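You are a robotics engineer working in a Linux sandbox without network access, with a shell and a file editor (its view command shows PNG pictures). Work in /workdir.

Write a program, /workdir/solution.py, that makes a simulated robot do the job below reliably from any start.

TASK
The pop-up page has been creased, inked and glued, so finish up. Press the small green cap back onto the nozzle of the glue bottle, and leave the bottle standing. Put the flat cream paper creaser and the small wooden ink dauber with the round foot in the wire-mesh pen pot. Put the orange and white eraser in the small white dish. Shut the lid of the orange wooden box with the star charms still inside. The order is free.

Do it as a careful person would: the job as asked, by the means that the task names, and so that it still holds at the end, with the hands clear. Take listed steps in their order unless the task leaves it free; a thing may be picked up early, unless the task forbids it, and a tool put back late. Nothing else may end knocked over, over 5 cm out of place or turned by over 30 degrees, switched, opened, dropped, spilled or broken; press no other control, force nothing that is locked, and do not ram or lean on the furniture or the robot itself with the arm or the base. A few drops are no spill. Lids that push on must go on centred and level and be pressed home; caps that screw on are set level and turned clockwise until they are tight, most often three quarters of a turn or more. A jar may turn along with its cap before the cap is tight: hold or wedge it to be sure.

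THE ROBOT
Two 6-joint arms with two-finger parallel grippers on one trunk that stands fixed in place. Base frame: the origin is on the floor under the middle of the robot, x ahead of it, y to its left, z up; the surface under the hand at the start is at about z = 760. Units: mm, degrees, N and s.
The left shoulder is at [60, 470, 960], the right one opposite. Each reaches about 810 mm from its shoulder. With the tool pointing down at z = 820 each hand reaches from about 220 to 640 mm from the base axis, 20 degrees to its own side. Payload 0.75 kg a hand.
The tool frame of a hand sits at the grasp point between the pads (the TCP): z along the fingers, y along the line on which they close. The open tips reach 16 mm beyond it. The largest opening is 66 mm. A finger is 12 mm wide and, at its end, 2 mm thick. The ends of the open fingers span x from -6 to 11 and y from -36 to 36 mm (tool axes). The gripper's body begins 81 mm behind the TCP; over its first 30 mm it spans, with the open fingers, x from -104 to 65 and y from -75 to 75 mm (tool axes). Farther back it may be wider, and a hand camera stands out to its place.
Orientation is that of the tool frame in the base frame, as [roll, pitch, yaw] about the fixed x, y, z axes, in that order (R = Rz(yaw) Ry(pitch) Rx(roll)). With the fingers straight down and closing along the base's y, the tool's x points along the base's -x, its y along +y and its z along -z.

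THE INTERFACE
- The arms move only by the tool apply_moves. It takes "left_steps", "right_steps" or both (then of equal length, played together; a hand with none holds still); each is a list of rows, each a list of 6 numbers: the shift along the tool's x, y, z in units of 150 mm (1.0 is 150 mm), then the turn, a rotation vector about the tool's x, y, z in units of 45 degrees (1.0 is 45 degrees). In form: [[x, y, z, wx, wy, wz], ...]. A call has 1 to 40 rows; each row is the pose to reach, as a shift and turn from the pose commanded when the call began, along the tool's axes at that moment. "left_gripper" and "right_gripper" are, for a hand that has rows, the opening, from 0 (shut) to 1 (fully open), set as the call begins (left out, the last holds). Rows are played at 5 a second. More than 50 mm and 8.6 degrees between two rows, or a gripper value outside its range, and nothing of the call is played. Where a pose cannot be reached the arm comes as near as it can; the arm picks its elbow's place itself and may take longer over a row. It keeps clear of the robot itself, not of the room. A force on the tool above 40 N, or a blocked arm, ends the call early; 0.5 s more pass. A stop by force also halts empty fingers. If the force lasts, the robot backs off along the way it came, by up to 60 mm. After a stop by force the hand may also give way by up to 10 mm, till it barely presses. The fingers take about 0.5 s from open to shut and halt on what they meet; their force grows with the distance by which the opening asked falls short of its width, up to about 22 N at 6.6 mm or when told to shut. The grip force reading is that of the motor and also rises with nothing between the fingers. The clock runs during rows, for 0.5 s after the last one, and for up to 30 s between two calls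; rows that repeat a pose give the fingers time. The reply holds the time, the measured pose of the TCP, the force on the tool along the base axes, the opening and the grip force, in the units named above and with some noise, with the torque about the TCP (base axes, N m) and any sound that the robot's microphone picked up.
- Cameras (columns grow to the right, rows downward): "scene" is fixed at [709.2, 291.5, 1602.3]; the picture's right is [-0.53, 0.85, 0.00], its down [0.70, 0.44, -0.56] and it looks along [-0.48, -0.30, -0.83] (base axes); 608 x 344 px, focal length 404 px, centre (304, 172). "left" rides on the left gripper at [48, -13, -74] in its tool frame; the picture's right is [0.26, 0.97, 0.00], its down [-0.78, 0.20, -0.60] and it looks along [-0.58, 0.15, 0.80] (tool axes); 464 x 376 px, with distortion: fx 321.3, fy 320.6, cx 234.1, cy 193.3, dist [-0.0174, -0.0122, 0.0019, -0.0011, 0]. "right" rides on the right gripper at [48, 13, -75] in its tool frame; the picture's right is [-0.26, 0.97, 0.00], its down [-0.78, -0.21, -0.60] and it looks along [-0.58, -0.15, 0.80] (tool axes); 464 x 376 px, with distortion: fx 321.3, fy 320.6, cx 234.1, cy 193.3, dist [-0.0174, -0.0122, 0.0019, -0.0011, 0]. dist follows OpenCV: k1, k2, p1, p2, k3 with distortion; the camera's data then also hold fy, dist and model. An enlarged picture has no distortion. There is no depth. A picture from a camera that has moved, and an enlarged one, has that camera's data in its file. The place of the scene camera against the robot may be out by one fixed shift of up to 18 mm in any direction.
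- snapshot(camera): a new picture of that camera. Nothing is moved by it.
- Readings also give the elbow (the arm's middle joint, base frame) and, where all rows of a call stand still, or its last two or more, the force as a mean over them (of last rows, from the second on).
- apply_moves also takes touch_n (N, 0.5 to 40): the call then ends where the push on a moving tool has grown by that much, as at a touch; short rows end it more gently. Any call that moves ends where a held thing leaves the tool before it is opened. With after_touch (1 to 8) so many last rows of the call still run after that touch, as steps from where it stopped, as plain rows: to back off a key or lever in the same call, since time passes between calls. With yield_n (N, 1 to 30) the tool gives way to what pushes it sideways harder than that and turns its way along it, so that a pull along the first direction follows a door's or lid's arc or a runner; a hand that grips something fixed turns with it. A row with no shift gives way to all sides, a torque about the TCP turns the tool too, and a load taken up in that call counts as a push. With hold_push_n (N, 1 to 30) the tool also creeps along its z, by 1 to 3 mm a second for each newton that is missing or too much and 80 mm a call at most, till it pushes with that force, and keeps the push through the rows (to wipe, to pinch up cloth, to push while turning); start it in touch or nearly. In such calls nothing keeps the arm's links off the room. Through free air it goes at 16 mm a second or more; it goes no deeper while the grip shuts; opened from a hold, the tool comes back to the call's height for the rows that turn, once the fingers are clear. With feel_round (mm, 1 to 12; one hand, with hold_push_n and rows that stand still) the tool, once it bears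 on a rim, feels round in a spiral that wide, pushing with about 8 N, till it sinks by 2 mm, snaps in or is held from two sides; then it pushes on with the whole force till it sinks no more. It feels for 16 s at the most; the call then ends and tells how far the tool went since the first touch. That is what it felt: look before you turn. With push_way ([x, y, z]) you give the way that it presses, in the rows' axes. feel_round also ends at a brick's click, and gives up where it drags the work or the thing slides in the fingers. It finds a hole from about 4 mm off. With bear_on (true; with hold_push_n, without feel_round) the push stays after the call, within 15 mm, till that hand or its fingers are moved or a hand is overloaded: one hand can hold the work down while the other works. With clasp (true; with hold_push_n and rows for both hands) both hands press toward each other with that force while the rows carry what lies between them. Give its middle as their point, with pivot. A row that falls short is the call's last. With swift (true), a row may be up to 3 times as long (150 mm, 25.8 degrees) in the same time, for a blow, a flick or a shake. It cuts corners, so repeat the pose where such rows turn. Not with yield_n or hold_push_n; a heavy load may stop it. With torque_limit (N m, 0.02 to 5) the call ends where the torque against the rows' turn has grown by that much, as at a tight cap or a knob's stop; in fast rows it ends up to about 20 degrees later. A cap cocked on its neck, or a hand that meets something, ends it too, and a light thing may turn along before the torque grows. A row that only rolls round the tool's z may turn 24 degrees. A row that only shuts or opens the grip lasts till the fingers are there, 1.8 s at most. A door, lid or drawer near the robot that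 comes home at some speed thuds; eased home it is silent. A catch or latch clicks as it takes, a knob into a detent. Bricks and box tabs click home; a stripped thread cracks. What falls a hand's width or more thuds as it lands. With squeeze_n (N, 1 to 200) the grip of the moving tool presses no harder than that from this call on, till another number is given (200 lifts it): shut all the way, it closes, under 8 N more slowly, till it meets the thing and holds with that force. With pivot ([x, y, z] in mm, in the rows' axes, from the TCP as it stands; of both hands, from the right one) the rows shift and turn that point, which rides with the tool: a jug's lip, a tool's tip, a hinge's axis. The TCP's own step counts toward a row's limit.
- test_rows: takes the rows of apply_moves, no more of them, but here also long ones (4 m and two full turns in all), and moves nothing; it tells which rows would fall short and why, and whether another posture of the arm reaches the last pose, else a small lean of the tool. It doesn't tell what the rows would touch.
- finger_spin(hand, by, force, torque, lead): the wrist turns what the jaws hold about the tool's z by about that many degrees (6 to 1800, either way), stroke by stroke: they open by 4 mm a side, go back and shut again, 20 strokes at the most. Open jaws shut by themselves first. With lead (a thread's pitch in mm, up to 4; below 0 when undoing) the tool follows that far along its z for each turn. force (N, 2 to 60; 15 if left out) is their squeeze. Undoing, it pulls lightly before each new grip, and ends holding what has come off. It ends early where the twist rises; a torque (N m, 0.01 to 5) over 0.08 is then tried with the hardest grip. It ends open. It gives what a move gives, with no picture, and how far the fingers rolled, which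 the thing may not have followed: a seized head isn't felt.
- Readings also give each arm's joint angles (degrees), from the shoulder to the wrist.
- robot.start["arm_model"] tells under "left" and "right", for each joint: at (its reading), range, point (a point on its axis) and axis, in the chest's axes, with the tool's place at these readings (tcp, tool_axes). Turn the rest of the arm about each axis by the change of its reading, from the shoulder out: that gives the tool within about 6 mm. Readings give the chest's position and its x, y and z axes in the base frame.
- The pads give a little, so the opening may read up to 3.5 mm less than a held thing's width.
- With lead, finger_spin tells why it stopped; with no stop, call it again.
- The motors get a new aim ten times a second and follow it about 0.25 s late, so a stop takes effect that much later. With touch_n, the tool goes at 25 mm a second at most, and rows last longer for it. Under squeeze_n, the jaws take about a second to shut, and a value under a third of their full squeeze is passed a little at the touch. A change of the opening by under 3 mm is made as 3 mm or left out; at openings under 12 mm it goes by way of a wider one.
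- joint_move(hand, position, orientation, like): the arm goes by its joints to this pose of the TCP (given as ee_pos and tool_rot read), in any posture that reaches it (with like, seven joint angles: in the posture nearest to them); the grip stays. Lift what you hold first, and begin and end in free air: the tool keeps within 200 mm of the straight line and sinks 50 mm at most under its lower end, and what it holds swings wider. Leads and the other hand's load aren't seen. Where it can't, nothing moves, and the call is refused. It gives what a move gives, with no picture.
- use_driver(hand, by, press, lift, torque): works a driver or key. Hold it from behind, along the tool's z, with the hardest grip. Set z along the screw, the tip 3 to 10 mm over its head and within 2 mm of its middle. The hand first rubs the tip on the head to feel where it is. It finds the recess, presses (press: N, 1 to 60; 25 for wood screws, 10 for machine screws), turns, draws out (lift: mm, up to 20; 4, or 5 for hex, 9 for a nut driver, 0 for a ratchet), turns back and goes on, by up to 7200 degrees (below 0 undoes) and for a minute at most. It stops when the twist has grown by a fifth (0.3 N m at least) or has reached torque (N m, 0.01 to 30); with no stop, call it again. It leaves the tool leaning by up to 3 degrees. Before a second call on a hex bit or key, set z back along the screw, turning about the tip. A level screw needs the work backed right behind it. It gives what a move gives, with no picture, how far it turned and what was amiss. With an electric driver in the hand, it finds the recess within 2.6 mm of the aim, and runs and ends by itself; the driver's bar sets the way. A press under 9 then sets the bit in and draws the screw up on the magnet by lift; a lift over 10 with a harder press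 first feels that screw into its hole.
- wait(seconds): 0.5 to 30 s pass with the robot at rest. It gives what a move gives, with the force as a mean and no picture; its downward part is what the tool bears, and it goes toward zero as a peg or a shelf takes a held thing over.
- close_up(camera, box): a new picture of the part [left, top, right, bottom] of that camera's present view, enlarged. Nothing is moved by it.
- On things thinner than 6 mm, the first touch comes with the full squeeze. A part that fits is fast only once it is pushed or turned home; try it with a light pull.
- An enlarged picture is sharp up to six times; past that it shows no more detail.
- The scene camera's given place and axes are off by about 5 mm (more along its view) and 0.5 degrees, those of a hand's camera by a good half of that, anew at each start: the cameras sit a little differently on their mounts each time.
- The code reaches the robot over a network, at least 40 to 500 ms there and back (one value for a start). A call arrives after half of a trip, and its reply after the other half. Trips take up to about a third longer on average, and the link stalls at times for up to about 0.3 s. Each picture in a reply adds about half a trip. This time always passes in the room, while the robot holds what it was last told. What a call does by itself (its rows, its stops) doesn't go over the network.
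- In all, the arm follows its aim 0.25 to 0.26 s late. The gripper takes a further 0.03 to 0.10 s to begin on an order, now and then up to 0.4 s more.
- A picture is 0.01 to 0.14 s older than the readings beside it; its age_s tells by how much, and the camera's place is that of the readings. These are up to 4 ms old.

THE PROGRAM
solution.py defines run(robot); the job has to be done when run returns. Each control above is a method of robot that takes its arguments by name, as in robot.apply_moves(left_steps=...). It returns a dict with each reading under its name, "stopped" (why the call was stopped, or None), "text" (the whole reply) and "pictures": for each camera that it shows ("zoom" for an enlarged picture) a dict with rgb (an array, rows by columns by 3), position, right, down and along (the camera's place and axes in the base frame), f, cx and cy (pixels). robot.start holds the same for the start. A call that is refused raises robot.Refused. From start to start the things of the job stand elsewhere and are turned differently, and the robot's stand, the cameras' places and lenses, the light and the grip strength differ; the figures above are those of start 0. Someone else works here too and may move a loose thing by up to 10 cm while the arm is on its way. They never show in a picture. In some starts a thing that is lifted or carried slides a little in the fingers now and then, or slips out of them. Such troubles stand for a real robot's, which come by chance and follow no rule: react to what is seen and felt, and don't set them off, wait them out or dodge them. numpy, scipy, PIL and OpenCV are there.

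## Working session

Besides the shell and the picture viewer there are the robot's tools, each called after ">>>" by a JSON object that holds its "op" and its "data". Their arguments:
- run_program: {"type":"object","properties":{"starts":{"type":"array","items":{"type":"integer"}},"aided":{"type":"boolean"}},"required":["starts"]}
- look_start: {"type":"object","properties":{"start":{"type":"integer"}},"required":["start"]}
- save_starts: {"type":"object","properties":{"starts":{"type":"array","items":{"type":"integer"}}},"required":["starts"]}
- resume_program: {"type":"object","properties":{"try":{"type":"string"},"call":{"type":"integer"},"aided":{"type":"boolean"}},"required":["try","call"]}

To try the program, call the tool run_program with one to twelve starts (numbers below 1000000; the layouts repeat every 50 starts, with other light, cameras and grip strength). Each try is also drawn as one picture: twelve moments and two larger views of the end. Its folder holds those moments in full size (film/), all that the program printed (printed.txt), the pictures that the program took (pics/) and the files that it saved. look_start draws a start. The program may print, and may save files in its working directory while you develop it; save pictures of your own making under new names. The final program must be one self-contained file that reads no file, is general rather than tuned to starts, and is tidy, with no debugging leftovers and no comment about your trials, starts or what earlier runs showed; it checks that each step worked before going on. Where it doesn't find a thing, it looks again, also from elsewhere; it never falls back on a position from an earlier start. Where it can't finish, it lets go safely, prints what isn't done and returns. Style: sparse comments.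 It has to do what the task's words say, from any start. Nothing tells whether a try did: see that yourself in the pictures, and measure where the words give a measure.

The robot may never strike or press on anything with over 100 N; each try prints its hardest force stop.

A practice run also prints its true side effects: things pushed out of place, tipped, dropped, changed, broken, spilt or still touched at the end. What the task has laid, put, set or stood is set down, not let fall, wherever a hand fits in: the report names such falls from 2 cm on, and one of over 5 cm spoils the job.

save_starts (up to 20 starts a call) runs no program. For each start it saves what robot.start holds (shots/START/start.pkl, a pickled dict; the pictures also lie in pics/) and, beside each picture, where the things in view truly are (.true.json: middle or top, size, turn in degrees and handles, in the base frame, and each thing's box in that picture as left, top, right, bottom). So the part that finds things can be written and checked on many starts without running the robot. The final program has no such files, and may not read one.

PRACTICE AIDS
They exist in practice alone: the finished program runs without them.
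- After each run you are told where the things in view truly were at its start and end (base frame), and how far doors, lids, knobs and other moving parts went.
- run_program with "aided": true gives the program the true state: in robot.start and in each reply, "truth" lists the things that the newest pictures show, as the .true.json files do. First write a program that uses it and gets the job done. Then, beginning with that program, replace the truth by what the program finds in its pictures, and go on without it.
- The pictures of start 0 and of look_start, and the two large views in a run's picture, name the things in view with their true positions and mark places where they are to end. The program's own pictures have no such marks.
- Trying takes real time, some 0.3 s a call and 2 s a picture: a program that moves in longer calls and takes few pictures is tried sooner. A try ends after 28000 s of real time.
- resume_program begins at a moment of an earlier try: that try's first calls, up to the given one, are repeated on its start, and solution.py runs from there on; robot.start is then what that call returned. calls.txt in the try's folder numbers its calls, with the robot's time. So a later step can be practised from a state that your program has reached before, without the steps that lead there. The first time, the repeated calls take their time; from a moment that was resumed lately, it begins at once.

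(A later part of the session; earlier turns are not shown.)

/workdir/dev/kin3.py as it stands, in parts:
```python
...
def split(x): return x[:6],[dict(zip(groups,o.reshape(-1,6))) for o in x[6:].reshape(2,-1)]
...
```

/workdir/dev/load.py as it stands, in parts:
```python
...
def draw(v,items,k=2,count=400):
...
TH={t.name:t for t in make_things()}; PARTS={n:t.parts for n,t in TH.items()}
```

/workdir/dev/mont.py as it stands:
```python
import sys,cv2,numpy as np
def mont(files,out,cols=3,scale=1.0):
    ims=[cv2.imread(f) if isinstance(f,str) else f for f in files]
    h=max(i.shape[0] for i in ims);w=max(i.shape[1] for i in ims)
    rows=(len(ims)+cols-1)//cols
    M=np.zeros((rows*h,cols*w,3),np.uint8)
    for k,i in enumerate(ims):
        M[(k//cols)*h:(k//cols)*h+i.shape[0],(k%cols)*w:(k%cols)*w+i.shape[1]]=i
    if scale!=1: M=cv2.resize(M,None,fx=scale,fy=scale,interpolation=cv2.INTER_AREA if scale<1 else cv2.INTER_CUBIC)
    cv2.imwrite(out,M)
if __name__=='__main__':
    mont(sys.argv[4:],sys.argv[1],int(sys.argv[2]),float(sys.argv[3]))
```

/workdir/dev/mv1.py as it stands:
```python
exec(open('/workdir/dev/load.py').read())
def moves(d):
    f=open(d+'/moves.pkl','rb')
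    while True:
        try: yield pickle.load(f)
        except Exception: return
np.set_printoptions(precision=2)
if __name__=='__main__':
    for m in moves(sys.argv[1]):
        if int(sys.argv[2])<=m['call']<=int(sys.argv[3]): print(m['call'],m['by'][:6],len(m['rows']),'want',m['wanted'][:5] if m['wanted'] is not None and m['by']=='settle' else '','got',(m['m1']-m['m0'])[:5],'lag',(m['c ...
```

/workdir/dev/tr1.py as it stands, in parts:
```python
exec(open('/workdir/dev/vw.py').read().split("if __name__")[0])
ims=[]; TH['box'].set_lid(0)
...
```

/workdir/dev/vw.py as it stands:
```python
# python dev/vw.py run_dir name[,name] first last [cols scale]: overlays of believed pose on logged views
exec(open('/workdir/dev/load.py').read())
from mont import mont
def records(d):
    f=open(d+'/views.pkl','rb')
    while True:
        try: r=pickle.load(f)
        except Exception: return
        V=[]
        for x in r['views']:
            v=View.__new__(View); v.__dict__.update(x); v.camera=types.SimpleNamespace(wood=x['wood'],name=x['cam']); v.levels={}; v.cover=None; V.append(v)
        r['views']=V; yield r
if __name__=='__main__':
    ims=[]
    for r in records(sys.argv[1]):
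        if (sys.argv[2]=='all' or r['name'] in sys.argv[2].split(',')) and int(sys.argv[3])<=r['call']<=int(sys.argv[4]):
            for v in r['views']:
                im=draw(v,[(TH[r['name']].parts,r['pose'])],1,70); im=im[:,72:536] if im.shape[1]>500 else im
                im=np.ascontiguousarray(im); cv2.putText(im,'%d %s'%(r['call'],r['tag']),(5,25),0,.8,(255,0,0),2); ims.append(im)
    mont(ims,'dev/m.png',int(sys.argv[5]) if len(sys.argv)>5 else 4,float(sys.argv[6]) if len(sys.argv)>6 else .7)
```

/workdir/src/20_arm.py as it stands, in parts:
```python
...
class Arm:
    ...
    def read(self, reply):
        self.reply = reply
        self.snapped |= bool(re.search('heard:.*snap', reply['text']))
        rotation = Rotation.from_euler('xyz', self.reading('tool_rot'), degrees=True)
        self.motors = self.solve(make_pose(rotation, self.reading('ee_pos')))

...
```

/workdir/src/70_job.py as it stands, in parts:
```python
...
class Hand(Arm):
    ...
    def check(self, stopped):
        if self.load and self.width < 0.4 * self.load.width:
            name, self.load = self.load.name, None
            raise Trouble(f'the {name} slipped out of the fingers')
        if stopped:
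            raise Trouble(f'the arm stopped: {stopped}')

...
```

>>> {"op": "run_program", "data": {"starts": [27,29,0,1,2,3,4,5], "aided": true}}

```text
start 27: the program ran to its end; ended at 970 s after 464 calls; force stops 2, the hardest at 40 N; side effects: none; picture: runs/024_start27/film.png
truly, at the start (base frame, mm): eraser middle [268.0, -253.0, 766.0], turned -134.0 degrees; trinket dish middle [300.0, -69.0, 773.0], turned -115.0 degrees; glue bottle middle [455.0, -130.0, 845.0], turned 79.0 degrees; ink dauber middle [360.0, 237.0, 795.0], turned 44.0 degrees; pen pot middle [448.0, 13.0, 809.0], turned 162.0 degrees; trinket box lid middle [480.0, -280.0, 821.0], turned to 110.0 degrees (shut 0.0, open 110.0); bone folder middle [416.0, 133.0, 763.0], turned 33.0 degrees; star charm middle [422.0, -252.0, 765.0], turned -81.0 degrees; wooden trinket box middle [430.0, -280.0, 774.0], turned -90.0 degrees; star charm middle [438.0, -281.0, 765.0], turned -61.0 degrees; star charm middle [423.0, -310.0, 765.0], turned -41.0 degrees; glue cap middle [450.0, -80.0, 771.0], turned -90.0 degrees; kelp sticker middle [543.0, -204.0, 774.0], its own corners [[529.0, -175.0, 774.0], [529.0, -232.0, 774.0], [557.0, -232.0, 774.0], [557.0, -175.0, 774.0]], 100% lying open; fair winds sticker middle [576.0, -204.0, 774.0], its own corners [[564.0, -175.0, 774.0], [564.0, -232.0, 774.0], [588.0, -232.0, 774.0], [588.0, -175.0, 774.0]], 100% lying open; starfish sticker middle [571.0, -142.0, 774.0], its own corners [[551.0, -116.0, 774.0], [551.0, -168.0, 774.0], [601.0, -168.0, 774.0], [601.0, -116.0, 774.0]], 100% lying open; kelp chipboard shape middle [550.0, -61.0, 775.0], turned -90.0 degrees
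truly, at the end (base frame, mm): eraser middle [301.0, -69.0, 771.0], turned 60.0 degrees; trinket dish middle [300.0, -69.0, 773.0], turned -115.0 degrees; glue bottle middle [454.0, -131.0, 845.0], turned 79.0 degrees; ink dauber middle [522.0, -100.0, 787.0], turned 153.0 degrees; pen pot middle [449.0, 14.0, 809.0], turned 163.0 degrees; trinket box lid middle [429.0, -280.0, 791.0], turned to -0.0 degrees (shut 0.0, open 110.0); bone folder middle [456.0, 9.0, 826.0], turned -30.0 degrees; wooden trinket box middle [429.0, -280.0, 774.0], turned -90.0 degrees; glue cap middle [454.0, -131.0, 922.0], turned -104.0 degrees
truly, parts that move: trinket box lid turns from 0 (shut) to 110 (open) degrees: 110 at the start, -0 to 110 on the way, -0 at the end; journal cover turns from 0 (shut) to 190 (open) degrees: -0 at the start, -0 to -0 on the way, -0 at the end; first journal insert turns from 0 (shut) to 180 (open) degrees: -0 at the start, -0 to -0 on the way, -0 at the end; second journal insert turns from 0 (shut) to 175 (open) degrees: -0 at the start, -0 to -0 on the way, -0 at the end; third journal insert turns from 0 (shut) to 160 (open) degrees: -0 at the start, -0 to -0 on the way, -0 at the end
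All done.

start 29: the program ran to its end; ended at 933 s after 591 calls; force stops 0; side effects: none; picture: runs/024_start29/film.png
truly, at the start (base frame, mm): eraser middle [315.0, -89.0, 766.0], turned 118.0 degrees; trinket dish middle [292.0, 78.0, 773.0], turned 88.0 degrees; glue bottle middle [412.0, -88.0, 845.0], turned -152.0 degrees; ink dauber middle [444.0, 316.0, 795.0], turned 103.0 degrees; pen pot middle [430.0, 121.0, 809.0], turned 6.0 degrees; trinket box lid middle [480.0, -180.0, 821.0], turned to 110.0 degrees (shut 0.0, open 110.0); bone folder middle [346.0, 256.0, 763.0], turned -141.0 degrees; star charm middle [422.0, -152.0, 765.0], turned -81.0 degrees; wooden trinket box middle [430.0, -180.0, 774.0], turned -90.0 degrees; star charm middle [439.0, -181.0, 765.0], turned -61.0 degrees; star charm middle [423.0, -210.0, 765.0], turned -41.0 degrees; glue cap middle [450.0, 20.0, 771.0], turned -90.0 degrees; kelp sticker middle [543.0, -104.0, 774.0], its own corners [[529.0, -75.0, 774.0], [529.0, -132.0, 774.0], [557.0, -132.0, 774.0], [557.0, -75.0, 774.0]], 100% lying open; fair winds sticker middle [576.0, -104.0, 774.0], its own corners [[564.0, -75.0, 774.0], [564.0, -132.0, 774.0], [588.0, -132.0, 774.0], [588.0, -75.0, 774.0]], 100% lying open; starfish sticker middle [571.0, -42.0, 774.0], its own corners [[551.0, -16.0, 774.0], [551.0, -68.0, 774.0], [601.0, -68.0, 774.0], [601.0, -16.0, 774.0]], 100% lying open; kelp chipboard shape middle [550.0, 40.0, 775.0], turned -90.0 degrees
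truly, at the end (base frame, mm): eraser middle [293.0, 77.0, 771.0], turned -113.0 degrees; trinket dish middle [292.0, 78.0, 773.0], turned 88.0 degrees; glue bottle middle [412.0, -88.0, 845.0], turned -152.0 degrees; ink dauber middle [423.0, 124.0, 799.0], turned -56.0 degrees; pen pot middle [429.0, 122.0, 809.0], turned 5.0 degrees; trinket box lid middle [430.0, -179.0, 791.0], turned to -0.0 degrees (shut 0.0, open 110.0); bone folder middle [440.0, 109.0, 828.0], turned -109.0 degrees; glue cap middle [412.0, -88.0, 922.0], turned 175.0 degrees
truly, parts that move: trinket box lid turns from 0 (shut) to 110 (open) degrees: 110 at the start, -0 to 110 on the way, -0 at the end; journal cover turns from 0 (shut) to 190 (open) degrees: -0 at the start, -0 to -0 on the way, -0 at the end; first journal insert turns from 0 (shut) to 180 (open) degrees: -0 at the start, -0 to -0 on the way, -0 at the end; second journal insert turns from 0 (shut) to 175 (open) degrees: -0 at the start, -0 to -0 on the way, -0 at the end; stapler arm turns from 0 (shut) to 7 (open) degrees: -0 at the start, -0 to -0 on the way, -0 at the end; third journal insert turns from 0 (shut) to 160 (open) degrees: -0 at the start, -0 to -0 on the way, -0 at the end
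All done.

start 0: the program ran to its end; ended at 1063 s after 593 calls; force stops 0; side effects: none; picture: runs/024_start0/film.png
truly, at the start (base frame, mm): eraser middle [265.0, -47.0, 766.0], turned 70.0 degrees; trinket dish middle [322.0, 101.0, 773.0], turned -77.0 degrees; glue bottle middle [470.0, -72.0, 845.0], turned -3.0 degrees; ink dauber middle [463.0, 288.0, 795.0], turned -168.0 degrees; pen pot middle [448.0, 100.0, 809.0], turned -99.0 degrees; trinket box lid middle [480.0, -180.0, 821.0], turned to 110.0 degrees (shut 0.0, open 110.0); bone folder middle [303.0, 305.0, 763.0], turned 150.0 degrees; star charm middle [422.0, -152.0, 765.0], turned -81.0 degrees; wooden trinket box middle [430.0, -180.0, 774.0], turned -90.0 degrees; star charm middle [439.0, -181.0, 765.0], turned -61.0 degrees; star charm middle [423.0, -210.0, 765.0], turned -41.0 degrees; glue cap middle [450.0, 20.0, 771.0], turned -90.0 degrees; kelp sticker middle [543.0, -104.0, 774.0], its own corners [[529.0, -75.0, 774.0], [529.0, -132.0, 774.0], [557.0, -132.0, 774.0], [557.0, -75.0, 774.0]], 100% lying open; sailing boat chipboard shape middle [548.0, 83.0, 775.0], turned -90.0 degrees; fair winds sticker middle [576.0, -104.0, 774.0], its own corners [[564.0, -75.0, 774.0], [564.0, -132.0, 774.0], [588.0, -132.0, 774.0], [588.0, -75.0, 774.0]], 100% lying open; seahorse chipboard shape middle [560.0, 149.0, 775.0], turned -90.0 degrees
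truly, at the end (base frame, mm): eraser middle [321.0, 102.0, 771.0], turned -126.0 degrees; trinket dish middle [322.0, 101.0, 773.0], turned -77.0 degrees; glue bottle middle [470.0, -72.0, 845.0], turned -3.0 degrees; ink dauber middle [442.0, 106.0, 799.0], turned -70.0 degrees; pen pot middle [447.0, 101.0, 809.0], turned -99.0 degrees; trinket box lid middle [429.0, -180.0, 791.0], turned to -0.0 degrees (shut 0.0, open 110.0); bone folder middle [450.0, 87.0, 827.0], turned -140.0 degrees
truly, parts that move: trinket box lid turns from 0 (shut) to 110 (open) degrees: 110 at the start, -0 to 110 on the way, -0 at the end; journal cover turns from 0 (shut) to 190 (open) degrees: -0 at the start, -0 to -0 on the way, -0 at the end; first journal insert turns from 0 (shut) to 180 (open) degrees: -0 at the start, -0 to -0 on the way, -0 at the end; second journal insert turns from 0 (shut) to 175 (open) degrees: -0 at the start, -0 to -0 on the way, -0 at the end; stapler arm turns from 0 (shut) to 7 (open) degrees: -0 at the start, -0 to -0 on the way, -0 at the end; third journal insert turns from 0 (shut) to 160 (open) degrees: -0 at the start, -0 to -0 on the way, -0 at the end
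All done.

start 1: the program ran to its end; ended at 1018 s after 558 calls; force stops 0; side effects: glue bottle/cap was dropped, not set down; eraser was dropped, not set down; bone folder was dropped, not set down; picture: runs/024_start1/film.png
truly, at the start (base frame, mm): eraser middle [342.0, -155.0, 766.0], turned 113.0 degrees; trinket dish middle [278.0, 53.0, 773.0], turned -103.0 degrees; glue bottle middle [449.0, -51.0, 845.0], turned -98.0 degrees; ink dauber middle [470.0, 372.0, 795.0], turned 62.0 degrees; pen pot middle [444.0, 143.0, 809.0], turned 158.0 degrees; trinket box lid middle [480.0, -180.0, 821.0], turned to 110.0 degrees (shut 0.0, open 110.0); bone folder middle [357.0, 369.0, 763.0], turned -174.0 degrees; glue cap middle [450.0, 20.0, 771.0], turned -90.0 degrees; sailing boat chipboard shape middle [548.0, 83.0, 775.0], turned -90.0 degrees; star charm middle [422.0, -152.0, 765.0], turned -81.0 degrees; seahorse chipboard shape middle [560.0, 149.0, 775.0], turned -90.0 degrees; lighthouse chipboard shape middle [562.0, 120.0, 775.0], turned -90.0 degrees; wooden trinket box middle [430.0, -180.0, 774.0], turned -90.0 degrees; kelp chipboard shape middle [550.0, 40.0, 775.0], turned -90.0 degrees; star charm middle [423.0, -210.0, 765.0], turned -41.0 degrees; star charm middle [439.0, -181.0, 765.0], turned -61.0 degrees
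truly, at the end (base frame, mm): eraser middle [278.0, 53.0, 771.0], turned -129.0 degrees; trinket dish middle [278.0, 53.0, 773.0], turned -103.0 degrees; glue bottle middle [449.0, -51.0, 845.0], turned -98.0 degrees; ink dauber middle [458.0, 160.0, 800.0], turned -61.0 degrees; pen pot middle [444.0, 143.0, 809.0], turned 159.0 degrees; trinket box lid middle [429.0, -180.0, 791.0], turned to -0.0 degrees (shut 0.0, open 110.0); bone folder middle [451.0, 147.0, 826.0], turned 39.0 degrees
truly, parts that move: trinket box lid turns from 0 (shut) to 110 (open) degrees: 110 at the start, -0 to 110 on the way, -0 at the end; journal cover turns from 0 (shut) to 190 (open) degrees: -0 at the start, -0 to -0 on the way, -0 at the end; first journal insert turns from 0 (shut) to 180 (open) degrees: -0 at the start, -0 to -0 on the way, -0 at the end; second journal insert turns from 0 (shut) to 175 (open) degrees: -0 at the start, -0 to -0 on the way, -0 at the end; stapler arm turns from 0 (shut) to 7 (open) degrees: -0 at the start, -0 to -0 on the way, -0 at the end; third journal insert turns from 0 (shut) to 160 (open) degrees: -0 at the start, -0 to -0 on the way, -0 at the end
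All done.

start 2: the program ran to its end; ended at 886 s after 522 calls; force stops 0; side effects: none; picture: runs/024_start2/film.png
truly, at the start (base frame, mm): eraser middle [393.0, -95.0, 766.0], turned 62.0 degrees; trinket dish middle [344.0, 36.0, 773.0], turned 152.0 degrees; glue bottle middle [525.0, -89.0, 845.0], turned 49.0 degrees; ink dauber middle [521.0, 352.0, 795.0], turned 74.0 degrees; pen pot middle [489.0, 90.0, 809.0], turned 95.0 degrees; trinket box lid middle [530.0, -180.0, 821.0], turned to 110.0 degrees (shut 0.0, open 110.0); bone folder middle [369.0, 200.0, 763.0], turned 176.0 degrees; star charm middle [472.0, -152.0, 765.0], turned -81.0 degrees; wooden trinket box middle [480.0, -180.0, 774.0], turned -90.0 degrees; star charm middle [473.0, -210.0, 765.0], turned -41.0 degrees; star charm middle [489.0, -181.0, 765.0], turned -61.0 degrees; glue cap middle [500.0, 20.0, 771.0], turned -90.0 degrees; kelp sticker middle [593.0, -104.0, 774.0], its own corners [[579.0, -75.0, 774.0], [579.0, -132.0, 774.0], [607.0, -132.0, 774.0], [607.0, -75.0, 774.0]], 100% lying open
truly, at the end (base frame, mm): eraser middle [344.0, 36.0, 771.0], turned 61.0 degrees; trinket dish middle [344.0, 36.0, 773.0], turned 152.0 degrees; glue bottle middle [525.0, -89.0, 845.0], turned 49.0 degrees; ink dauber middle [506.0, 76.0, 800.0], turned 23.0 degrees; pen pot middle [489.0, 90.0, 809.0], turned 95.0 degrees; trinket box lid middle [480.0, -180.0, 791.0], turned to -0.0 degrees (shut 0.0, open 110.0); bone folder middle [497.0, 88.0, 826.0], turned -20.0 degrees
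truly, parts that move: trinket box lid turns from 0 (shut) to 110 (open) degrees: 110 at the start, -0 to 110 on the way, -0 at the end; journal cover turns from 0 (shut) to 190 (open) degrees: -0 at the start, -0 to -0 on the way, -0 at the end; first journal insert turns from 0 (shut) to 180 (open) degrees: -0 at the start, -0 to -0 on the way, -0 at the end; second journal insert turns from 0 (shut) to 175 (open) degrees: -0 at the start, -0 to -0 on the way, -0 at the end; third journal insert turns from 0 (shut) to 160 (open) degrees: -0 at the start, -0 to -0 on the way, -0 at the end; stapler arm turns from 0 (shut) to 7 (open) degrees: -0 at the start, -0 to -0 on the way, -0 at the end
All done.

start 3: the program ran to its end; ended at 962 s after 580 calls; force stops 4, the hardest at 49 N; side effects: none; picture: runs/024_start3/film.png
truly, at the start (base frame, mm): eraser middle [325.0, -208.0, 766.0], turned -87.0 degrees; trinket dish middle [296.0, -10.0, 773.0], turned -8.0 degrees; glue bottle middle [421.0, -92.0, 845.0], turned 106.0 degrees; ink dauber middle [460.0, 303.0, 795.0], turned -68.0 degrees; pen pot middle [432.0, 69.0, 809.0], turned 109.0 degrees; trinket box lid middle [480.0, -230.0, 821.0], turned to 110.0 degrees (shut 0.0, open 110.0); bone folder middle [324.0, 316.0, 763.0], turned -134.0 degrees; glue cap middle [450.0, -30.0, 771.0], turned -90.0 degrees; sailing boat chipboard shape middle [548.0, 33.0, 775.0], turned -90.0 degrees; seahorse chipboard shape middle [560.0, 99.0, 775.0], turned -90.0 degrees; lighthouse chipboard shape middle [562.0, 70.0, 775.0], turned -90.0 degrees; kelp chipboard shape middle [550.0, -11.0, 775.0], turned -90.0 degrees; star charm middle [422.0, -202.0, 765.0], turned -81.0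 degrees; wooden trinket box middle [430.0, -230.0, 774.0], turned -90.0 degrees; starfish sticker middle [571.0, -92.0, 774.0], its own corners [[551.0, -66.0, 774.0], [551.0, -118.0, 774.0], [601.0, -118.0, 774.0], [601.0, -66.0, 774.0]], 100% lying open; star charm middle [423.0, -260.0, 765.0], turned -41.0 degrees
truly, at the end (base frame, mm): eraser middle [296.0, -10.0, 771.0], turned 144.0 degrees; trinket dish middle [296.0, -10.0, 773.0], turned -8.0 degrees; glue bottle middle [421.0, -92.0, 845.0], turned 106.0 degrees; ink dauber middle [409.0, 354.0, 774.0], turned -64.0 degrees; pen pot middle [432.0, 69.0, 809.0], turned 109.0 degrees; trinket box lid middle [430.0, -230.0, 791.0], turned to -0.0 degrees (shut 0.0, open 110.0); bone folder middle [441.0, 64.0, 826.0], turned -62.0 degrees; wooden trinket box middle [430.0, -230.0, 774.0], turned -90.0 degrees
truly, parts that move: trinket box lid turns from 0 (shut) to 110 (open) degrees: 110 at the start, -0 to 110 on the way, -0 at the end; journal cover turns from 0 (shut) to 190 (open) degrees: -0 at the start, -0 to -0 on the way, -0 at the end; first journal insert turns from 0 (shut) to 180 (open) degrees: -0 at the start, -0 to -0 on the way, -0 at the end; second journal insert turns from 0 (shut) to 175 (open) degrees: -0 at the start, -0 to -0 on the way, -0 at the end; third journal insert turns from 0 (shut) to 160 (open) degrees: -0 at the start, -0 to -0 on the way, -0 at the end; stapler arm turns from 0 (shut) to 7 (open) degrees: -0 at the start, -0 to -0 on the way, -0 at the end
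All done.

start 4: the program ran to its end; ended at 902 s after 434 calls; force stops 0; side effects: none; picture: runs/024_start4/film.png
truly, at the start (base frame, mm): eraser middle [295.0, -124.0, 766.0], turned -173.0 degrees; trinket dish middle [323.0, 27.0, 773.0], turned -175.0 degrees; glue bottle middle [462.0, -125.0, 845.0], turned -30.0 degrees; ink dauber middle [413.0, 314.0, 795.0], turned -38.0 degrees; pen pot middle [434.0, 185.0, 809.0], turned 111.0 degrees; trinket box lid middle [480.0, -230.0, 821.0], turned to 110.0 degrees (shut 0.0, open 110.0); bone folder middle [306.0, 245.0, 763.0], turned -88.0 degrees; wooden trinket box middle [430.0, -230.0, 774.0], turned -90.0 degrees; star charm middle [422.0, -202.0, 765.0], turned -81.0 degrees; star charm middle [439.0, -231.0, 765.0], turned -61.0 degrees; star charm middle [423.0, -260.0, 765.0], turned -41.0 degrees; kelp sticker middle [543.0, -154.0, 774.0], its own corners [[529.0, -125.0, 774.0], [529.0, -182.0, 774.0], [557.0, -182.0, 774.0], [557.0, -125.0, 774.0]], 100% lying open; glue cap middle [450.0, -30.0, 771.0], turned -90.0 degrees; fair winds sticker middle [576.0, -154.0, 774.0], its own corners [[564.0, -125.0, 774.0], [564.0, -182.0, 774.0], [588.0, -182.0, 774.0], [588.0, -125.0, 774.0]], 100% lying open; sailing boat chipboard shape middle [548.0, 33.0, 775.0], turned -90.0 degrees; starfish sticker middle [571.0, -92.0, 774.0], its own corners [[551.0, -66.0, 774.0], [551.0, -118.0, 774.0], [601.0, -118.0, 774.0], [601.0, -66.0, 774.0]], 100% lying open
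truly, at the end (base frame, mm): eraser middle [323.0, 28.0, 771.0], turned 94.0 degrees; trinket dish middle [323.0, 28.0, 773.0], turned -175.0 degrees; glue bottle middle [462.0, -125.0, 845.0], turned -30.0 degrees; ink dauber middle [439.0, 182.0, 778.0], turned -164.0 degrees; pen pot middle [437.0, 183.0, 809.0], turned 110.0 degrees; trinket box lid middle [430.0, -230.0, 791.0], turned to -0.0 degrees (shut 0.0, open 110.0); bone folder middle [443.0, 192.0, 826.0], turned 19.0 degrees; wooden trinket box middle [430.0, -230.0, 774.0], turned -90.0 degrees; glue cap middle [462.0, -125.0, 922.0], turned -154.0 degrees
truly, parts that move: trinket box lid turns from 0 (shut) to 110 (open) degrees: 110 at the start, -0 to 110 on the way, -0 at the end; journal cover turns from 0 (shut) to 190 (open) degrees: -0 at the start, -0 to -0 on the way, -0 at the end; first journal insert turns from 0 (shut) to 180 (open) degrees: -0 at the start, -0 to -0 on the way, -0 at the end; second journal insert turns from 0 (shut) to 175 (open) degrees: -0 at the start, -0 to -0 on the way, -0 at the end; third journal insert turns from 0 (shut) to 160 (open) degrees: -0 at the start, -0 to -0 on the way, -0 at the end; stapler arm turns from 0 (shut) to 7 (open) degrees: -0 at the start, -0 to -0 on the way, -0 at the end
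All done.

start 5: the program ran to its end; ended at 872 s after 472 calls; force stops 0; side effects: none; picture: runs/024_start5/film.png
truly, at the start (base frame, mm): eraser middle [443.0, -75.0, 766.0], turned 173.0 degrees; trinket dish middle [302.0, 5.0, 773.0], turned 108.0 degrees; glue bottle middle [473.0, -137.0, 845.0], turned 159.0 degrees; ink dauber middle [323.0, 154.0, 795.0], turned -17.0 degrees; pen pot middle [436.0, 127.0, 809.0], turned 6.0 degrees; trinket box lid middle [480.0, -230.0, 821.0], turned to 110.0 degrees (shut 0.0, open 110.0); bone folder middle [287.0, 252.0, 763.0], turned 12.0 degrees; star charm middle [422.0, -202.0, 765.0], turned -81.0 degrees; wooden trinket box middle [430.0, -230.0, 774.0], turned -90.0 degrees; star charm middle [439.0, -231.0, 765.0], turned -61.0 degrees; star charm middle [423.0, -260.0, 765.0], turned -41.0 degrees; glue cap middle [450.0, -30.0, 771.0], turned -90.0 degrees; kelp sticker middle [543.0, -154.0, 774.0], its own corners [[529.0, -125.0, 774.0], [529.0, -182.0, 774.0], [557.0, -182.0, 774.0], [557.0, -125.0, 774.0]], 100% lying open; fair winds sticker middle [576.0, -154.0, 774.0], its own corners [[564.0, -125.0, 774.0], [564.0, -182.0, 774.0], [588.0, -182.0, 774.0], [588.0, -125.0, 774.0]], 100% lying open; starfish sticker middle [571.0, -92.0, 774.0], its own corners [[551.0, -66.0, 774.0], [551.0, -118.0, 774.0], [601.0, -118.0, 774.0], [601.0, -66.0, 774.0]], 100% lying open; kelp chipboard shape middle [550.0, -11.0, 775.0], turned -90.0 degrees
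truly, at the end (base frame, mm): eraser middle [301.0, 5.0, 773.0], turned -129.0 degrees; trinket dish middle [302.0, 5.0, 773.0], turned 108.0 degrees; glue bottle middle [473.0, -137.0, 845.0], turned 159.0 degrees; ink dauber middle [194.0, 21.0, 60.0], turned -19.0 degrees; pen pot middle [436.0, 127.0, 809.0], turned 6.0 degrees; trinket box lid middle [429.0, -230.0, 791.0], turned to -0.0 degrees (shut 0.0, open 110.0); bone folder middle [253.0, 158.0, 763.0], turned -150.0 degrees; wooden trinket box middle [429.0, -230.0, 774.0], turned -90.0 degrees; glue cap middle [473.0, -137.0, 922.0], turned -1.0 degrees
truly, parts that move: trinket box lid turns from 0 (shut) to 110 (open) degrees: 110 at the start, -0 to 110 on the way, -0 at the end; journal cover turns from 0 (shut) to 190 (open) degrees: -0 at the start, -0 to -0 on the way, -0 at the end; first journal insert turns from 0 (shut) to 180 (open) degrees: -0 at the start, -0 to -0 on the way, -0 at the end; second journal insert turns from 0 (shut) to 175 (open) degrees: -0 at the start, -0 to -0 on the way, -0 at the end; third journal insert turns from 0 (shut) to 160 (open) degrees: -0 at the start, -0 to -0 on the way, -0 at the end; stapler arm turns from 0 (shut) to 7 (open) degrees: -0 at the start, -0 to -0 on the way, -0 at the end
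All done.
```

```bash
cd /workdir; for s in 27 29 0 1; do echo "== $s"; sed -n '/DROP/,$p' runs/024_start$s/trace.txt | grep "DROP\|identify\|PRINT\|^plan\|stopped in row\|reached.*True" | grep -v "held thing" | cut -c1-135 | sed 's/apply_moves stopped in row//; s/(the readings.*//; s/slipped out of the fingers/SLIP/' ; done
```

```text
== 27
DROP eraser share 0.00 [ 262.2 -261.   958.2] y-135 t1
PRINT the eraser SLIP
identify eraser True [ 256.3 -261.   766. ] y-156 t0 0.51  true [258.0, -258.0, 766.0] y-156.0 t0 @149
plan eraser InDish 4.1 right [-55.8   3.7   0.    0. ]
reached eraser True true [301.0, -69.0, 771.0] y60.0 t3 @184 | true [300.0, -69.0, 773.0] y-115.0 t0 @184
plan cap OnNozzle 10.3 right [ 1.7 42.3  1.1  1. ]
DROP cap share 0.00 [408.5 -85.  962.6] y-0 t1
PRINT the cap SLIP
identify cap True [408.9 -85.7 770.1] y0 t0 0.70  true [410.0, -81.0, 771.0] y-90.0 t0 @240
plan cap OnNozzle 0.6 right [ 6.5 14.   0.1  0. ]
reached cap True true [455.0, -130.0, 922.0] y-104.0 t0 @292 | true [455.0, -130.0, 845.0] y79.0 t0 @292
plan dauber StandingInPot 9.0 left [-69.3  22.1  -0.3   0.7]
DROP dauber share 0.99 [443.1  31.4 983.9] y46 t1
PRINT the dauber SLIP
identify dauber False None 0.37  true [522.0, -100.0, 787.0] y153.0 t95 @344
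PRINT the dauber is nowhere to be seen
plan creaser LeaningInPot 3.1 left [ -2.4 -18.9  -0.3   1. ]
DROP creaser share 0.37 [436.5 119.9 986.6] y21 t24
PRINT the creaser SLIP
identify creaser True [444.5 114.4 763.5] y8 t0 0.48  true [442.0, 123.0, 770.0] y11.0 t6 @396
plan creaser LeaningInPot 5.7 left [-105.3    1.8    0.5    1. ]
   call 414  5 (left hand): the force on the tool passed its limit at 40 N 
PRINT the arm stopped: stopped in row 5 (left hand): the force on the tool passed its limit at 40 N 
plan creaser LeaningInPot 5.4 left [-180.    -0.7    0.8    0.9]
   call 434  2 (left hand): the force on the tool passed its limit at 40 N 
reached creaser True true [456.0, 9.0, 826.0] y-30.0 t54 @464 | true [449.0, 14.0, 809.0] y163.0 t0 @464
PRINT All done.
== 29
DROP eraser share 0.03 [306.  -72.7 958.3] y123 t1
PRINT the eraser SLIP
identify eraser True [309.2 -73.2 766. ] y112 t0 0.50  true [312.0, -74.0, 766.0] y112.0 t0 @219
plan eraser InDish 4.3 right [81.5  9.3 -0.1  1. ]
reached eraser True true [293.0, 77.0, 771.0] y-113.0 t3 @259 | true [292.0, 78.0, 773.0] y88.0 t0 @259
plan cap OnNozzle 1.1 right [50.4 19.2 -0.   0.8]
DROP cap share 0.00 [431.4   6.1 960.5] y0 t1
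PRINT the cap SLIP
identify cap True [478.7   5.2 765.5] y-2 t96 0.69  true [481.0, 3.0, 766.0] y-91.0 t96 @319
plan cap OnNozzle 36.5 right [58.1 11.9 -7.3  0. ]
reached cap True true [412.0, -88.0, 922.0] y175.0 t0 @372 | true [412.0, -88.0, 845.0] y-152.0 t0 @372
plan dauber StandingInPot 5.4 left [-94.8   6.5  -0.3   1. ]
DROP dauber share 0.00 [436.3 325.8 986.2] y-0 t1
PRINT the dauber SLIP
identify dauber True [363.5 408.2 774.4] y-48 t95 0.37  true [369.0, 408.0, 774.0] y31.0 t96 @423
plan dauber StandingInPot 127.2 left [-10.1 -28.9  -0.3   0.7]
plan dauber Aside 6.1 left [-44.3 -33.4   0.2   0.2]
plan dauber StandingInPot 5.3 left [-3.   0.8 -0.2  1. ]
reached dauber True true [426.0, 123.0, 799.0] y-56.0 t0 @497 | true [429.0, 122.0, 809.0] y5.0 t0 @497
plan creaser LeaningInPot 6.9 left [64.3 32.4 -0.4  0.7]
DROP creaser share 0.00 [315.5 237.7 956.8] y-141 t1
PRINT the creaser SLIP
identify creaser True [314.8 242.6 763.5] y-142 t0 0.73  true [321.0, 242.0, 763.0] y-142.0 t0 @553
plan creaser LeaningInPot 8.4 left [180.   10.7   0.9   0.9]
reached creaser True true [440.0, 109.0, 828.0] y-109.0 t63 @591 | true [429.0, 122.0, 809.0] y5.0 t0 @591
PRINT All done.
== 0
DROP eraser share 0.00 [270.  -36.8 958.4] y69 t0
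PRINT the eraser SLIP
identify eraser True [273.1 -39.4 766. ] y70 t0 0.47  true [266.0, -37.0, 766.0] y70.0 t0 @155
plan eraser InDish 4.1 left [180.    5.1  -0.    1. ]
reached eraser True true [321.0, 102.0, 771.0] y-126.0 t3 @196 | true [322.0, 101.0, 773.0] y-77.0 t0 @196
plan cap OnNozzle 3.4 right [20.1 34.7 -0.3  0.8]
DROP cap share 0.29 [441.5 -30.6 961. ] y20 t13
PRINT the cap SLIP
identify cap True [ 330.  -150.9  765.5] y71 t96 0.62  true [324.0, -147.0, 766.0] y-5.0 t96 @256
plan cap OnNozzle 6.0 right [-138.3  -39.4    0.     0.1]
PRINT the hand came down beside its aim
reached cap True true [470.0, -72.0, 922.0] y31.0 t0 @311 | true [470.0, -72.0, 845.0] y-3.0 t0 @313
plan dauber StandingInPot 5.2 left [45.2  5.9  0.5  1. ]
DROP dauber share 0.32 [460.3 231.2 986. ] y5 t0
PRINT the dauber SLIP
identify dauber True [398.2 212.7 774.4] y16 t95 0.44  true [389.0, 215.0, 774.0] y4.0 t96 @373
plan dauber StandingInPot 126.9 left [-127.4  -21.1    1.1    0.8]
plan dauber Aside 6.5 left [-44.7 -26.1   0.    0.6]
plan dauber StandingInPot 5.6 left [41.6  2.7 -0.8  1. ]
reached dauber True true [445.0, 103.0, 799.0] y-69.0 t0 @451 | true [447.0, 101.0, 809.0] y-99.0 t0 @451
plan creaser LeaningInPot 14.6 left [ 92.5 -27.5  -0.5   0. ]
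PRINT the creaser SLIP
identify creaser True [302.9 300.4 763.5] y149 t0 0.77  true [297.0, 303.0, 763.0] y149.0 t0 @501
plan creaser LeaningInPot 12.4 left [136.6 -26.6  -0.2   0.1]
DROP creaser share 0.00 [322.8 287.9 957.3] y150 t1
PRINT the creaser SLIP
identify creaser True [319.2 296.1 763.5] y146 t0 0.77  true [313.0, 298.0, 763.0] y146.0 t0 @557
plan creaser LeaningInPot 10.2 left [162.7   5.8  -1.6   0.9]
reached creaser True true [450.0, 87.0, 827.0] y-140.0 t66 @593 | true [447.0, 101.0, 809.0] y-99.0 t0 @593
PRINT All done.
== 1
DROP eraser share 0.00 [ 338.5 -148.5  959.8] y113 t0
PRINT the eraser SLIP
identify eraser True [ 337.5 -147.8  766. ] y112 t0 0.47  true [340.0, -150.0, 766.0] y111.0 t0 @172
plan eraser InDish 4.2 right [69.7  5.2 -0.1  1. ]
reached eraser True true [278.0, 53.0, 771.0] y-129.0 t2 @214 | true [278.0, 53.0, 773.0] y-103.0 t0 @214
plan cap OnNozzle 2.9 left [-1.9 32.  -0.4  0.5]
DROP cap share 0.00 [415.4  23.5 961.2] y-1 t2
PRINT the cap SLIP
identify cap True [425.5  38.  765.5] y-91 t96 0.65  true [429.0, 36.0, 766.0] y1.0 t96 @269
plan cap OnNozzle 9.3 left [-153.7   -5.4   -0.3    0.7]
reached cap True true [449.0, -51.0, 922.0] y-149.0 t0 @314 | true [449.0, -51.0, 845.0] y-98.0 t0 @316
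plan dauber StandingInPot 5.5 left [-160.4    5.     0.3    1. ]
DROP dauber share 0.54 [472.8 260.5 987.5] y95 t6
PRINT the dauber SLIP
identify dauber True [442.1 429.9 774.4] y101 t95 0.41  true [448.0, 425.0, 774.0] y-167.0 t96 @367
plan dauber StandingInPot 126.3 left [ -1.  -29.8   0.1   0.3]
plan dauber Aside 6.0 left [-39.3 -37.4  -0.2   0. ]
plan dauber StandingInPot 5.1 left [-13.7   1.8   0.3   0.9]
reached dauber True true [445.0, 146.0, 799.0] y-64.0 t0 @451 | true [444.0, 143.0, 809.0] y159.0 t0 @451
plan creaser LeaningInPot 11.6 left [-74.1  -1.7   3.2   0.8]
DROP creaser share 0.22 [368.5 473.5 995.3] y-132 t17
PRINT the creaser SLIP
identify creaser True [352.5 474.2 763.5] y-150 t0 0.54  true [369.0, 478.0, 763.0] y-151.0 t0 @507
plan creaser LeaningInPot 6.9 left [180.   32.2  -0.2   0.8]
reached creaser True true [451.0, 147.0, 826.0] y39.0 t55 @558 | true [444.0, 143.0, 809.0] y159.0 t0 @558
PRINT All done.
```

```bash
cd /workdir && for s in 2 3 4 5; do echo "== $s"; sed -n '/DROP/,$p' runs/024_start$s/trace.txt | grep "DROP\|identify\|PRINT\|^plan [cd]\|stopped in row\|reached.*True" | grep -v "held thing\|slipped out\|All done" | cut -c1-125 | sed 's/apply_moves stopped in row//; s/(the readings.*//; s/the force on the tool passed its limit//' ; done
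```

```text
== 2
DROP eraser share 0.00 [396.9 -99.1 956.7] y61 t1
identify eraser True [396.6 -98.1 766. ] y60 t0 0.47  true [390.0, -98.0, 766.0] y60.0 t0 @155
reached eraser True true [344.0, 36.0, 771.0] y61.0 t2 @196 | true [344.0, 36.0, 773.0] y152.0 t0 @196
plan cap OnNozzle 6.0 right [31.9 41.4 -0.5  0.2]
DROP cap share 0.44 [499.6 -39.3 959.9] y4 t2
identify cap True [499.1 -40.  770.1] y0 t0 0.64  true [493.0, -39.0, 771.0] y-84.0 t0 @253
plan cap OnNozzle 1.5 right [ 2.4 22.8 -0.3  0. ]
reached cap True true [525.0, -89.0, 922.0] y-37.0 t0 @298 | true [525.0, -89.0, 845.0] y49.0 t0 @300
plan dauber StandingInPot 5.6 left [-103.8   12.9   -0.3    1. ]
DROP dauber share 0.00 [527.3 360.8 983.2] y-0 t1
identify dauber True [410.2 434.  774.4] y149 t95 0.40  true [405.0, 434.0, 774.0] y61.0 t96 @357
plan dauber StandingInPot 126.8 left [-115.1  -28.2   -0.5    0.3]
plan dauber Aside 6.6 left [-17.2 -28.5  -0.2   1. ]
plan dauber StandingInPot 8.9 left [-31.1  18.7   0.4   0.9]
reached dauber True true [498.0, 83.0, 799.0] y30.0 t0 @430 | true [489.0, 90.0, 809.0] y95.0 t0 @430
plan creaser LeaningInPot 5.4 left [44.6 26.1  0.3  0.7]
DROP creaser share 0.00 [349.8 200.2 957.9] y175 t1
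identify creaser True [348.5 198.3 763.5] y173 t0 0.78  true [343.0, 199.0, 763.0] y173.0 t0 @486
plan creaser LeaningInPot 5.6 left [-163.9  -14.9   -0.5    0.8]
reached creaser True true [497.0, 88.0, 826.0] y-20.0 t56 @522 | true [489.0, 90.0, 809.0] y95.0 t0 @522
== 3
DROP eraser share 0.00 [ 321.7 -200.3  960. ] y-85 t0
identify eraser True [ 322.3 -200.1  766. ] y-84 t0 0.47  true [324.0, -204.0, 766.0] y-85.0 t0 @149
reached eraser True true [296.0, -10.0, 771.0] y144.0 t3 @190 | true [296.0, -10.0, 773.0] y-8.0 t0 @190
plan cap OnNozzle 8.2 right [46.2  7.9  2.1  0.4]
DROP cap share 0.63 [417.7 -73.1 964.9] y-19 t0
identify cap True [415.4 -44.6 765.5] y78 t96 0.61  true [421.0, -50.0, 766.0] y165.0 t96 @249
plan cap OnNozzle 31.1 right [30.3 -2.9  8.   0.1]
PRINT the way is not free
plan cap OnNozzle 30.5 right [38.2 -3.4  7.8  0.1]
reached cap True true [421.0, -92.0, 922.0] y-29.0 t0 @294 | true [421.0, -92.0, 845.0] y106.0 t0 @296
plan dauber StandingInPot 5.2 left [178.6   4.8  -0.6   1. ]
identify dauber True [465.9 371.  774.4] y-88 t95 0.35  true [479.0, 370.0, 774.0] y3.0 t96 @345
plan dauber StandingInPot 25.3 left [-110.7  -46.9   -0.3    0.9]
   call 371  1 (left hand):  at 49 N 
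PRINT the fingers missed the dauber
identify dauber True [468.3 355.2 774.4] y-95 t95 0.36  true [481.0, 354.0, 774.0] y-5.0 t96 @407
plan dauber StandingInPot 126.5 left [-13.2 -31.    0.7   0. ]
plan dauber Aside 6.3 left [-87.7 -39.4   0.2   0.5]
   call 431  1 (left hand):  at 49 N 
PRINT the fingers missed the dauber
identify dauber True [467.3 334.8 774.4] y-95 t95 0.37  true [480.0, 333.0, 774.0] y-5.0 t96 @467
plan dauber StandingInPot 124.3 left [-117.7  -47.2    0.5    1. ]
plan dauber Aside 6.3 left [-179.3  -37.     0.1    0.9]
   call 486  1 (left hand):  at 49 N 
   call 488  1 (left hand):  at 49 N 
PRINT the fingers missed the dauber
plan creaser LeaningInPot 3.2 left [-167.6  -15.5    0.3    0.9]
DROP creaser share 0.00 [302.2 306.1 955.8] y-132 t0
identify creaser True [302.1 305.2 763.5] y-133 t0 0.71  true [313.0, 304.0, 763.0] y-134.0 t0 @544
plan creaser LeaningInPot 4.7 left [149.3  16.9  -0.1   0.7]
reached creaser True true [441.0, 64.0, 826.0] y-62.0 t126 @580 | true [432.0, 69.0, 809.0] y109.0 t0 @580
== 4
DROP eraser share 0.59 [321.3 -37.4 958.8] y116 t2
identify eraser True [339.8 -78.  766. ] y-162 t0 0.46  true [333.0, -77.0, 766.0] y-162.0 t0 @155
reached eraser True true [323.0, 28.0, 771.0] y94.0 t7 @197 | true [323.0, 28.0, 773.0] y-175.0 t0 @197
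plan cap OnNozzle 0.3 right [58.8 10.7  0.1  0. ]
DROP cap share 0.12 [446.1 -45.3 957.6] y-0 t1
identify cap True [446.2 -44.6 770.1] y0 t0 0.47  true [440.0, -44.0, 771.0] y-91.0 t0 @252
plan cap OnNozzle 0.3 right [80.3  8.9  0.1  0.2]
reached cap True true [462.0, -125.0, 922.0] y-154.0 t0 @306 | true [462.0, -125.0, 845.0] y-30.0 t0 @306
plan dauber StandingInPot 5.1 left [-83.5   5.5  -0.4   1. ]
DROP dauber share 0.99 [442.  190.5 985.5] y154 t1
reached dauber True true [440.0, 175.0, 799.0] y-165.0 t42 @330 | true [436.0, 183.0, 809.0] y111.0 t0 @330
plan creaser LeaningInPot 3.4 left [-30.6 -33.1  -0.4   0.9]
DROP creaser share 0.11 [325.9 214.3 963.3] y-78 t11
identify creaser True [359.5 221.2 763.5] y-92 t0 0.78  true [354.0, 223.0, 763.0] y-92.0 t0 @391
plan creaser LeaningInPot 3.9 left [-23.6 -28.9  -0.7   1. ]
reached creaser True true [443.0, 192.0, 826.0] y19.0 t56 @434 | true [437.0, 183.0, 809.0] y110.0 t0 @434
== 5
DROP eraser share 0.20 [404.6 -51.5 961.2] y172 t1
identify eraser True [411.8 -13.3 766. ] y136 t0 0.45  true [411.0, -19.0, 766.0] y136.0 t180 @158
reached eraser True true [301.0, 5.0, 773.0] y-129.0 t180 @201 | true [302.0, 5.0, 773.0] y108.0 t0 @201
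plan cap OnNozzle 0.5 right [67.5 12.7  0.1  0.3]
DROP cap share 0.33 [455.6 -69.5 964.9] y-22 t2
identify cap True [455.9 -69.8 770.1] y0 t0 0.67  true [455.0, -76.0, 771.0] y-112.0 t0 @256
plan cap OnNozzle 0.6 right [-20.4  15.1   0.2   1. ]
reached cap True true [473.0, -137.0, 922.0] y-1.0 t0 @306 | true [473.0, -137.0, 845.0] y159.0 t0 @306
plan dauber StandingInPot 5.0 left [ 5.1  4.4 -0.6  1. ]
DROP dauber share 0.00 [315.9 156.4 985.4] y-0 t1
identify dauber False None 0.37  true [194.0, 21.0, 60.0] y-19.0 t96 @360
PRINT the dauber is nowhere to be seen
plan creaser LeaningInPot 3.0 left [-133.7  -25.     0.3    0.9]
DROP creaser share 0.58 [379.5 170.9 998.3] y-43 t43
identify creaser True [267.8 159.4 763.5] y-136 t0 0.73  true [270.0, 156.0, 763.0] y-136.0 t180 @415
plan creaser LeaningInPot 9.1 left [180.  -25.3   0.    0. ]
PRINT the fingers missed the creaser
identify creaser True [250.6 161.7 763.5] y-150 t0 0.72  true [253.0, 158.0, 763.0] y-150.0 t180 @470
plan creaser LeaningInPot 166.8 left [-100.6    5.1   -0.     0.8]
plan creaser Aside 161.7 left [-124.5    0.2    0.4    0. ]
PRINT the way is not free
plan creaser LeaningInPot 168.8 left [125.6 -25.3  -0.    0.1]
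plan creaser Aside 162.5 left [-116.2   11.5   -0.6    0.3]
PRINT the way is not free
```

```bash
cd /workdir && export OMP_NUM_THREADS=1 && sed -n '/identify dauber True \[465/,/missed/p' runs/024_start3/trace.txt | head -12 | cut -c1-170; python3 dev/mv1.py runs/024_start3 355 372 | cut -c1-150; python3 - <<'E'
exec(open('/workdir/dev/vw.py').read().split("if __name__")[0])
ims=[]
for r in records('runs/024_start3'):
    if r['name']=='dauber' and r['tag']=='track' and r['call']>345:
        for v in r['views']:
            im=draw(v,[(TH[r['name']].parts,r['pose'])],1,120); im=im[:,72:536] if im.shape[1]>500 else im
            im=np.ascontiguousarray(im); cv2.putText(im,'%d'%(r['call']),(5,25),0,.8,(255,0,0),2); ims.append(im)
mont(ims[2:4]+ims[6:8],'dev/m.png',2,1.0)
E
```

```text
identify dauber True [465.9 371.  774.4] y-88 t95 0.35  true [479.0, 370.0, 774.0] y3.0 t96 @345
plan dauber StandingInPot 25.3 left [-110.7  -46.9   -0.3    0.9]
#346 grip 43 t589 left tip [ 232.2  471.6 1061.5] F [5.6 0.1 4.2] w 43.1
   include 50 [ 0.2 -0.4 -0.2]
   track dauber True [0.1 1.2 0. ] fit 0.35/0.35 call 350 [466.2 372.3 774.4] y-88 t95 true [479.0, 370.0, 774.0] y3.0 t96 @350
   include 26 [0.1 0.2 0.2]
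   track dauber True [ 0.3 -1.9  0. ] fit 0.37/0.35 call 354 [466.1 370.3 774.4] y-88 t95 true [479.0, 370.0, 774.0] y3.0 t96 @354
   approach [-110.7  -46.9   -0.3    0.9] cost 4.7 q [ 12. -40.  95. -55.  61. -41.] tilt 47
   MOVED ink dauber [479.0, 370.0, 774.0] @369 [481.0, 355.0, 774.0] t96 @370
#370 grip 0 t616 left tip [467.3 394.  767.5] F [-2.   2.1  5.8] w 0.0
   call 371 apply_moves stopped in row 1 (left hand): the force on the tool passed its limit at 49 N (the readings are from after the stop); the commanded pose is now the
#372 grip 43 t619 left tip [450.6 395.5 768.2] F [-9.5  5.1  9.8] w 39.5
355 follow 1 want  got [-0.63 -0.38  0.55 -0.76 -0.96] lag [-0.06 -2.43  0.05 -0.24  0.02]
356 follow 6 want  got [-4.02  3.15  1.51 -4.3  -5.23] lag [-0.35  0.1   0.   -0.27 -0.  ]
357 settle 2 want [-0.31  0.    0.    0.    0.  ] got [-0.01  0.01  0.   -0.01 -0.02] lag [-0.65  0.08 -0.   -0.25  0.01]
358 settle 2 want [-0.3  0.   0.   0.   0. ] got [-0.01 -0.01  0.06 -0.08 -0.08] lag [-0.82  0.1  -0.06 -0.17  0.1 ]
359 settle 2 want [-0.28  0.    0.    0.    0.  ] got [-0.01  0.04 -0.09  0.07  0.07] lag [-0.81  0.06  0.02 -0.24  0.02]
360 settle 2 want [-0.29  0.    0.    0.    0.  ] got [0. 0. 0. 0. 0.] lag [-0.82  0.06  0.02 -0.24  0.02]
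361 settle 2 want [-0.29  0.    0.    0.    0.  ] got [ 0.01  0.   -0.01  0.01  0.01] lag [-0.83  0.06  0.03 -0.25  0.01]
362 settle 2 want [-0.3  0.   0.   0.   0. ] got [0. 0. 0. 0. 0.] lag [-0.83  0.06  0.03 -0.25  0.01]
363 follow 5 want  got [-0.02  0.12  0.01 -0.49 -0.28] lag [-1.42  0.92  0.19 -0.94 -0.92]
364 settle 2 want [-1.36  1.17 -0.53  0.    0.  ] got [-0.1   0.14 -0.28 -0.08 -0.02] lag [-1.79  1.43 -0.84 -0.49 -0.65]
365 settle 2 want [-1.28  0.83  0.    0.   -0.27] got [-0.09  0.04 -0.15  0.03  0.06] lag [-1.73  1.19 -0.68 -0.52 -0.98]
366 settle 2 want [-1.17  0.91  0.    0.   -0.15] got [-0.03  0.02 -0.04 -0.01 -0.  ] lag [-1.67  1.29 -0.64 -0.51 -0.81]
367 settle 2 want [-1.1   0.93  0.    0.    0.  ] got [-0.04 -0.03 -0.01  0.08 -0.07] lag [-1.59  1.36 -0.64 -0.59 -0.6 ]
368 settle 2 want [-1.1   0.93  0.    0.    0.  ] got [-0.01  0.03 -0.06  0.07  0.07] lag [-1.63  1.31 -0.58 -0.64 -0.67]
369 settle 2 want [-1.1   0.93  0.    0.    0.  ] got [-0.05  0.07 -0.01 -0.19 -0.02] lag [-1.59  1.26 -0.56 -0.38 -0.64]
370 grip 5 want  got [-1.36  1.23 -0.13 -0.38 -0.75] lag [-0.22  0.03 -0.43  0.    0.11]
371 grip 3 want  got [ 0.34 -0.01  0.35  1.83  1.91] lag [0. 0. 0. 0. 0.]
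372 grip 3 want  got [ 0.2  -0.04  0.29  0.71  0.9 ] lag [-0.2   0.04 -0.29 -0.71 -0.9 ]
```

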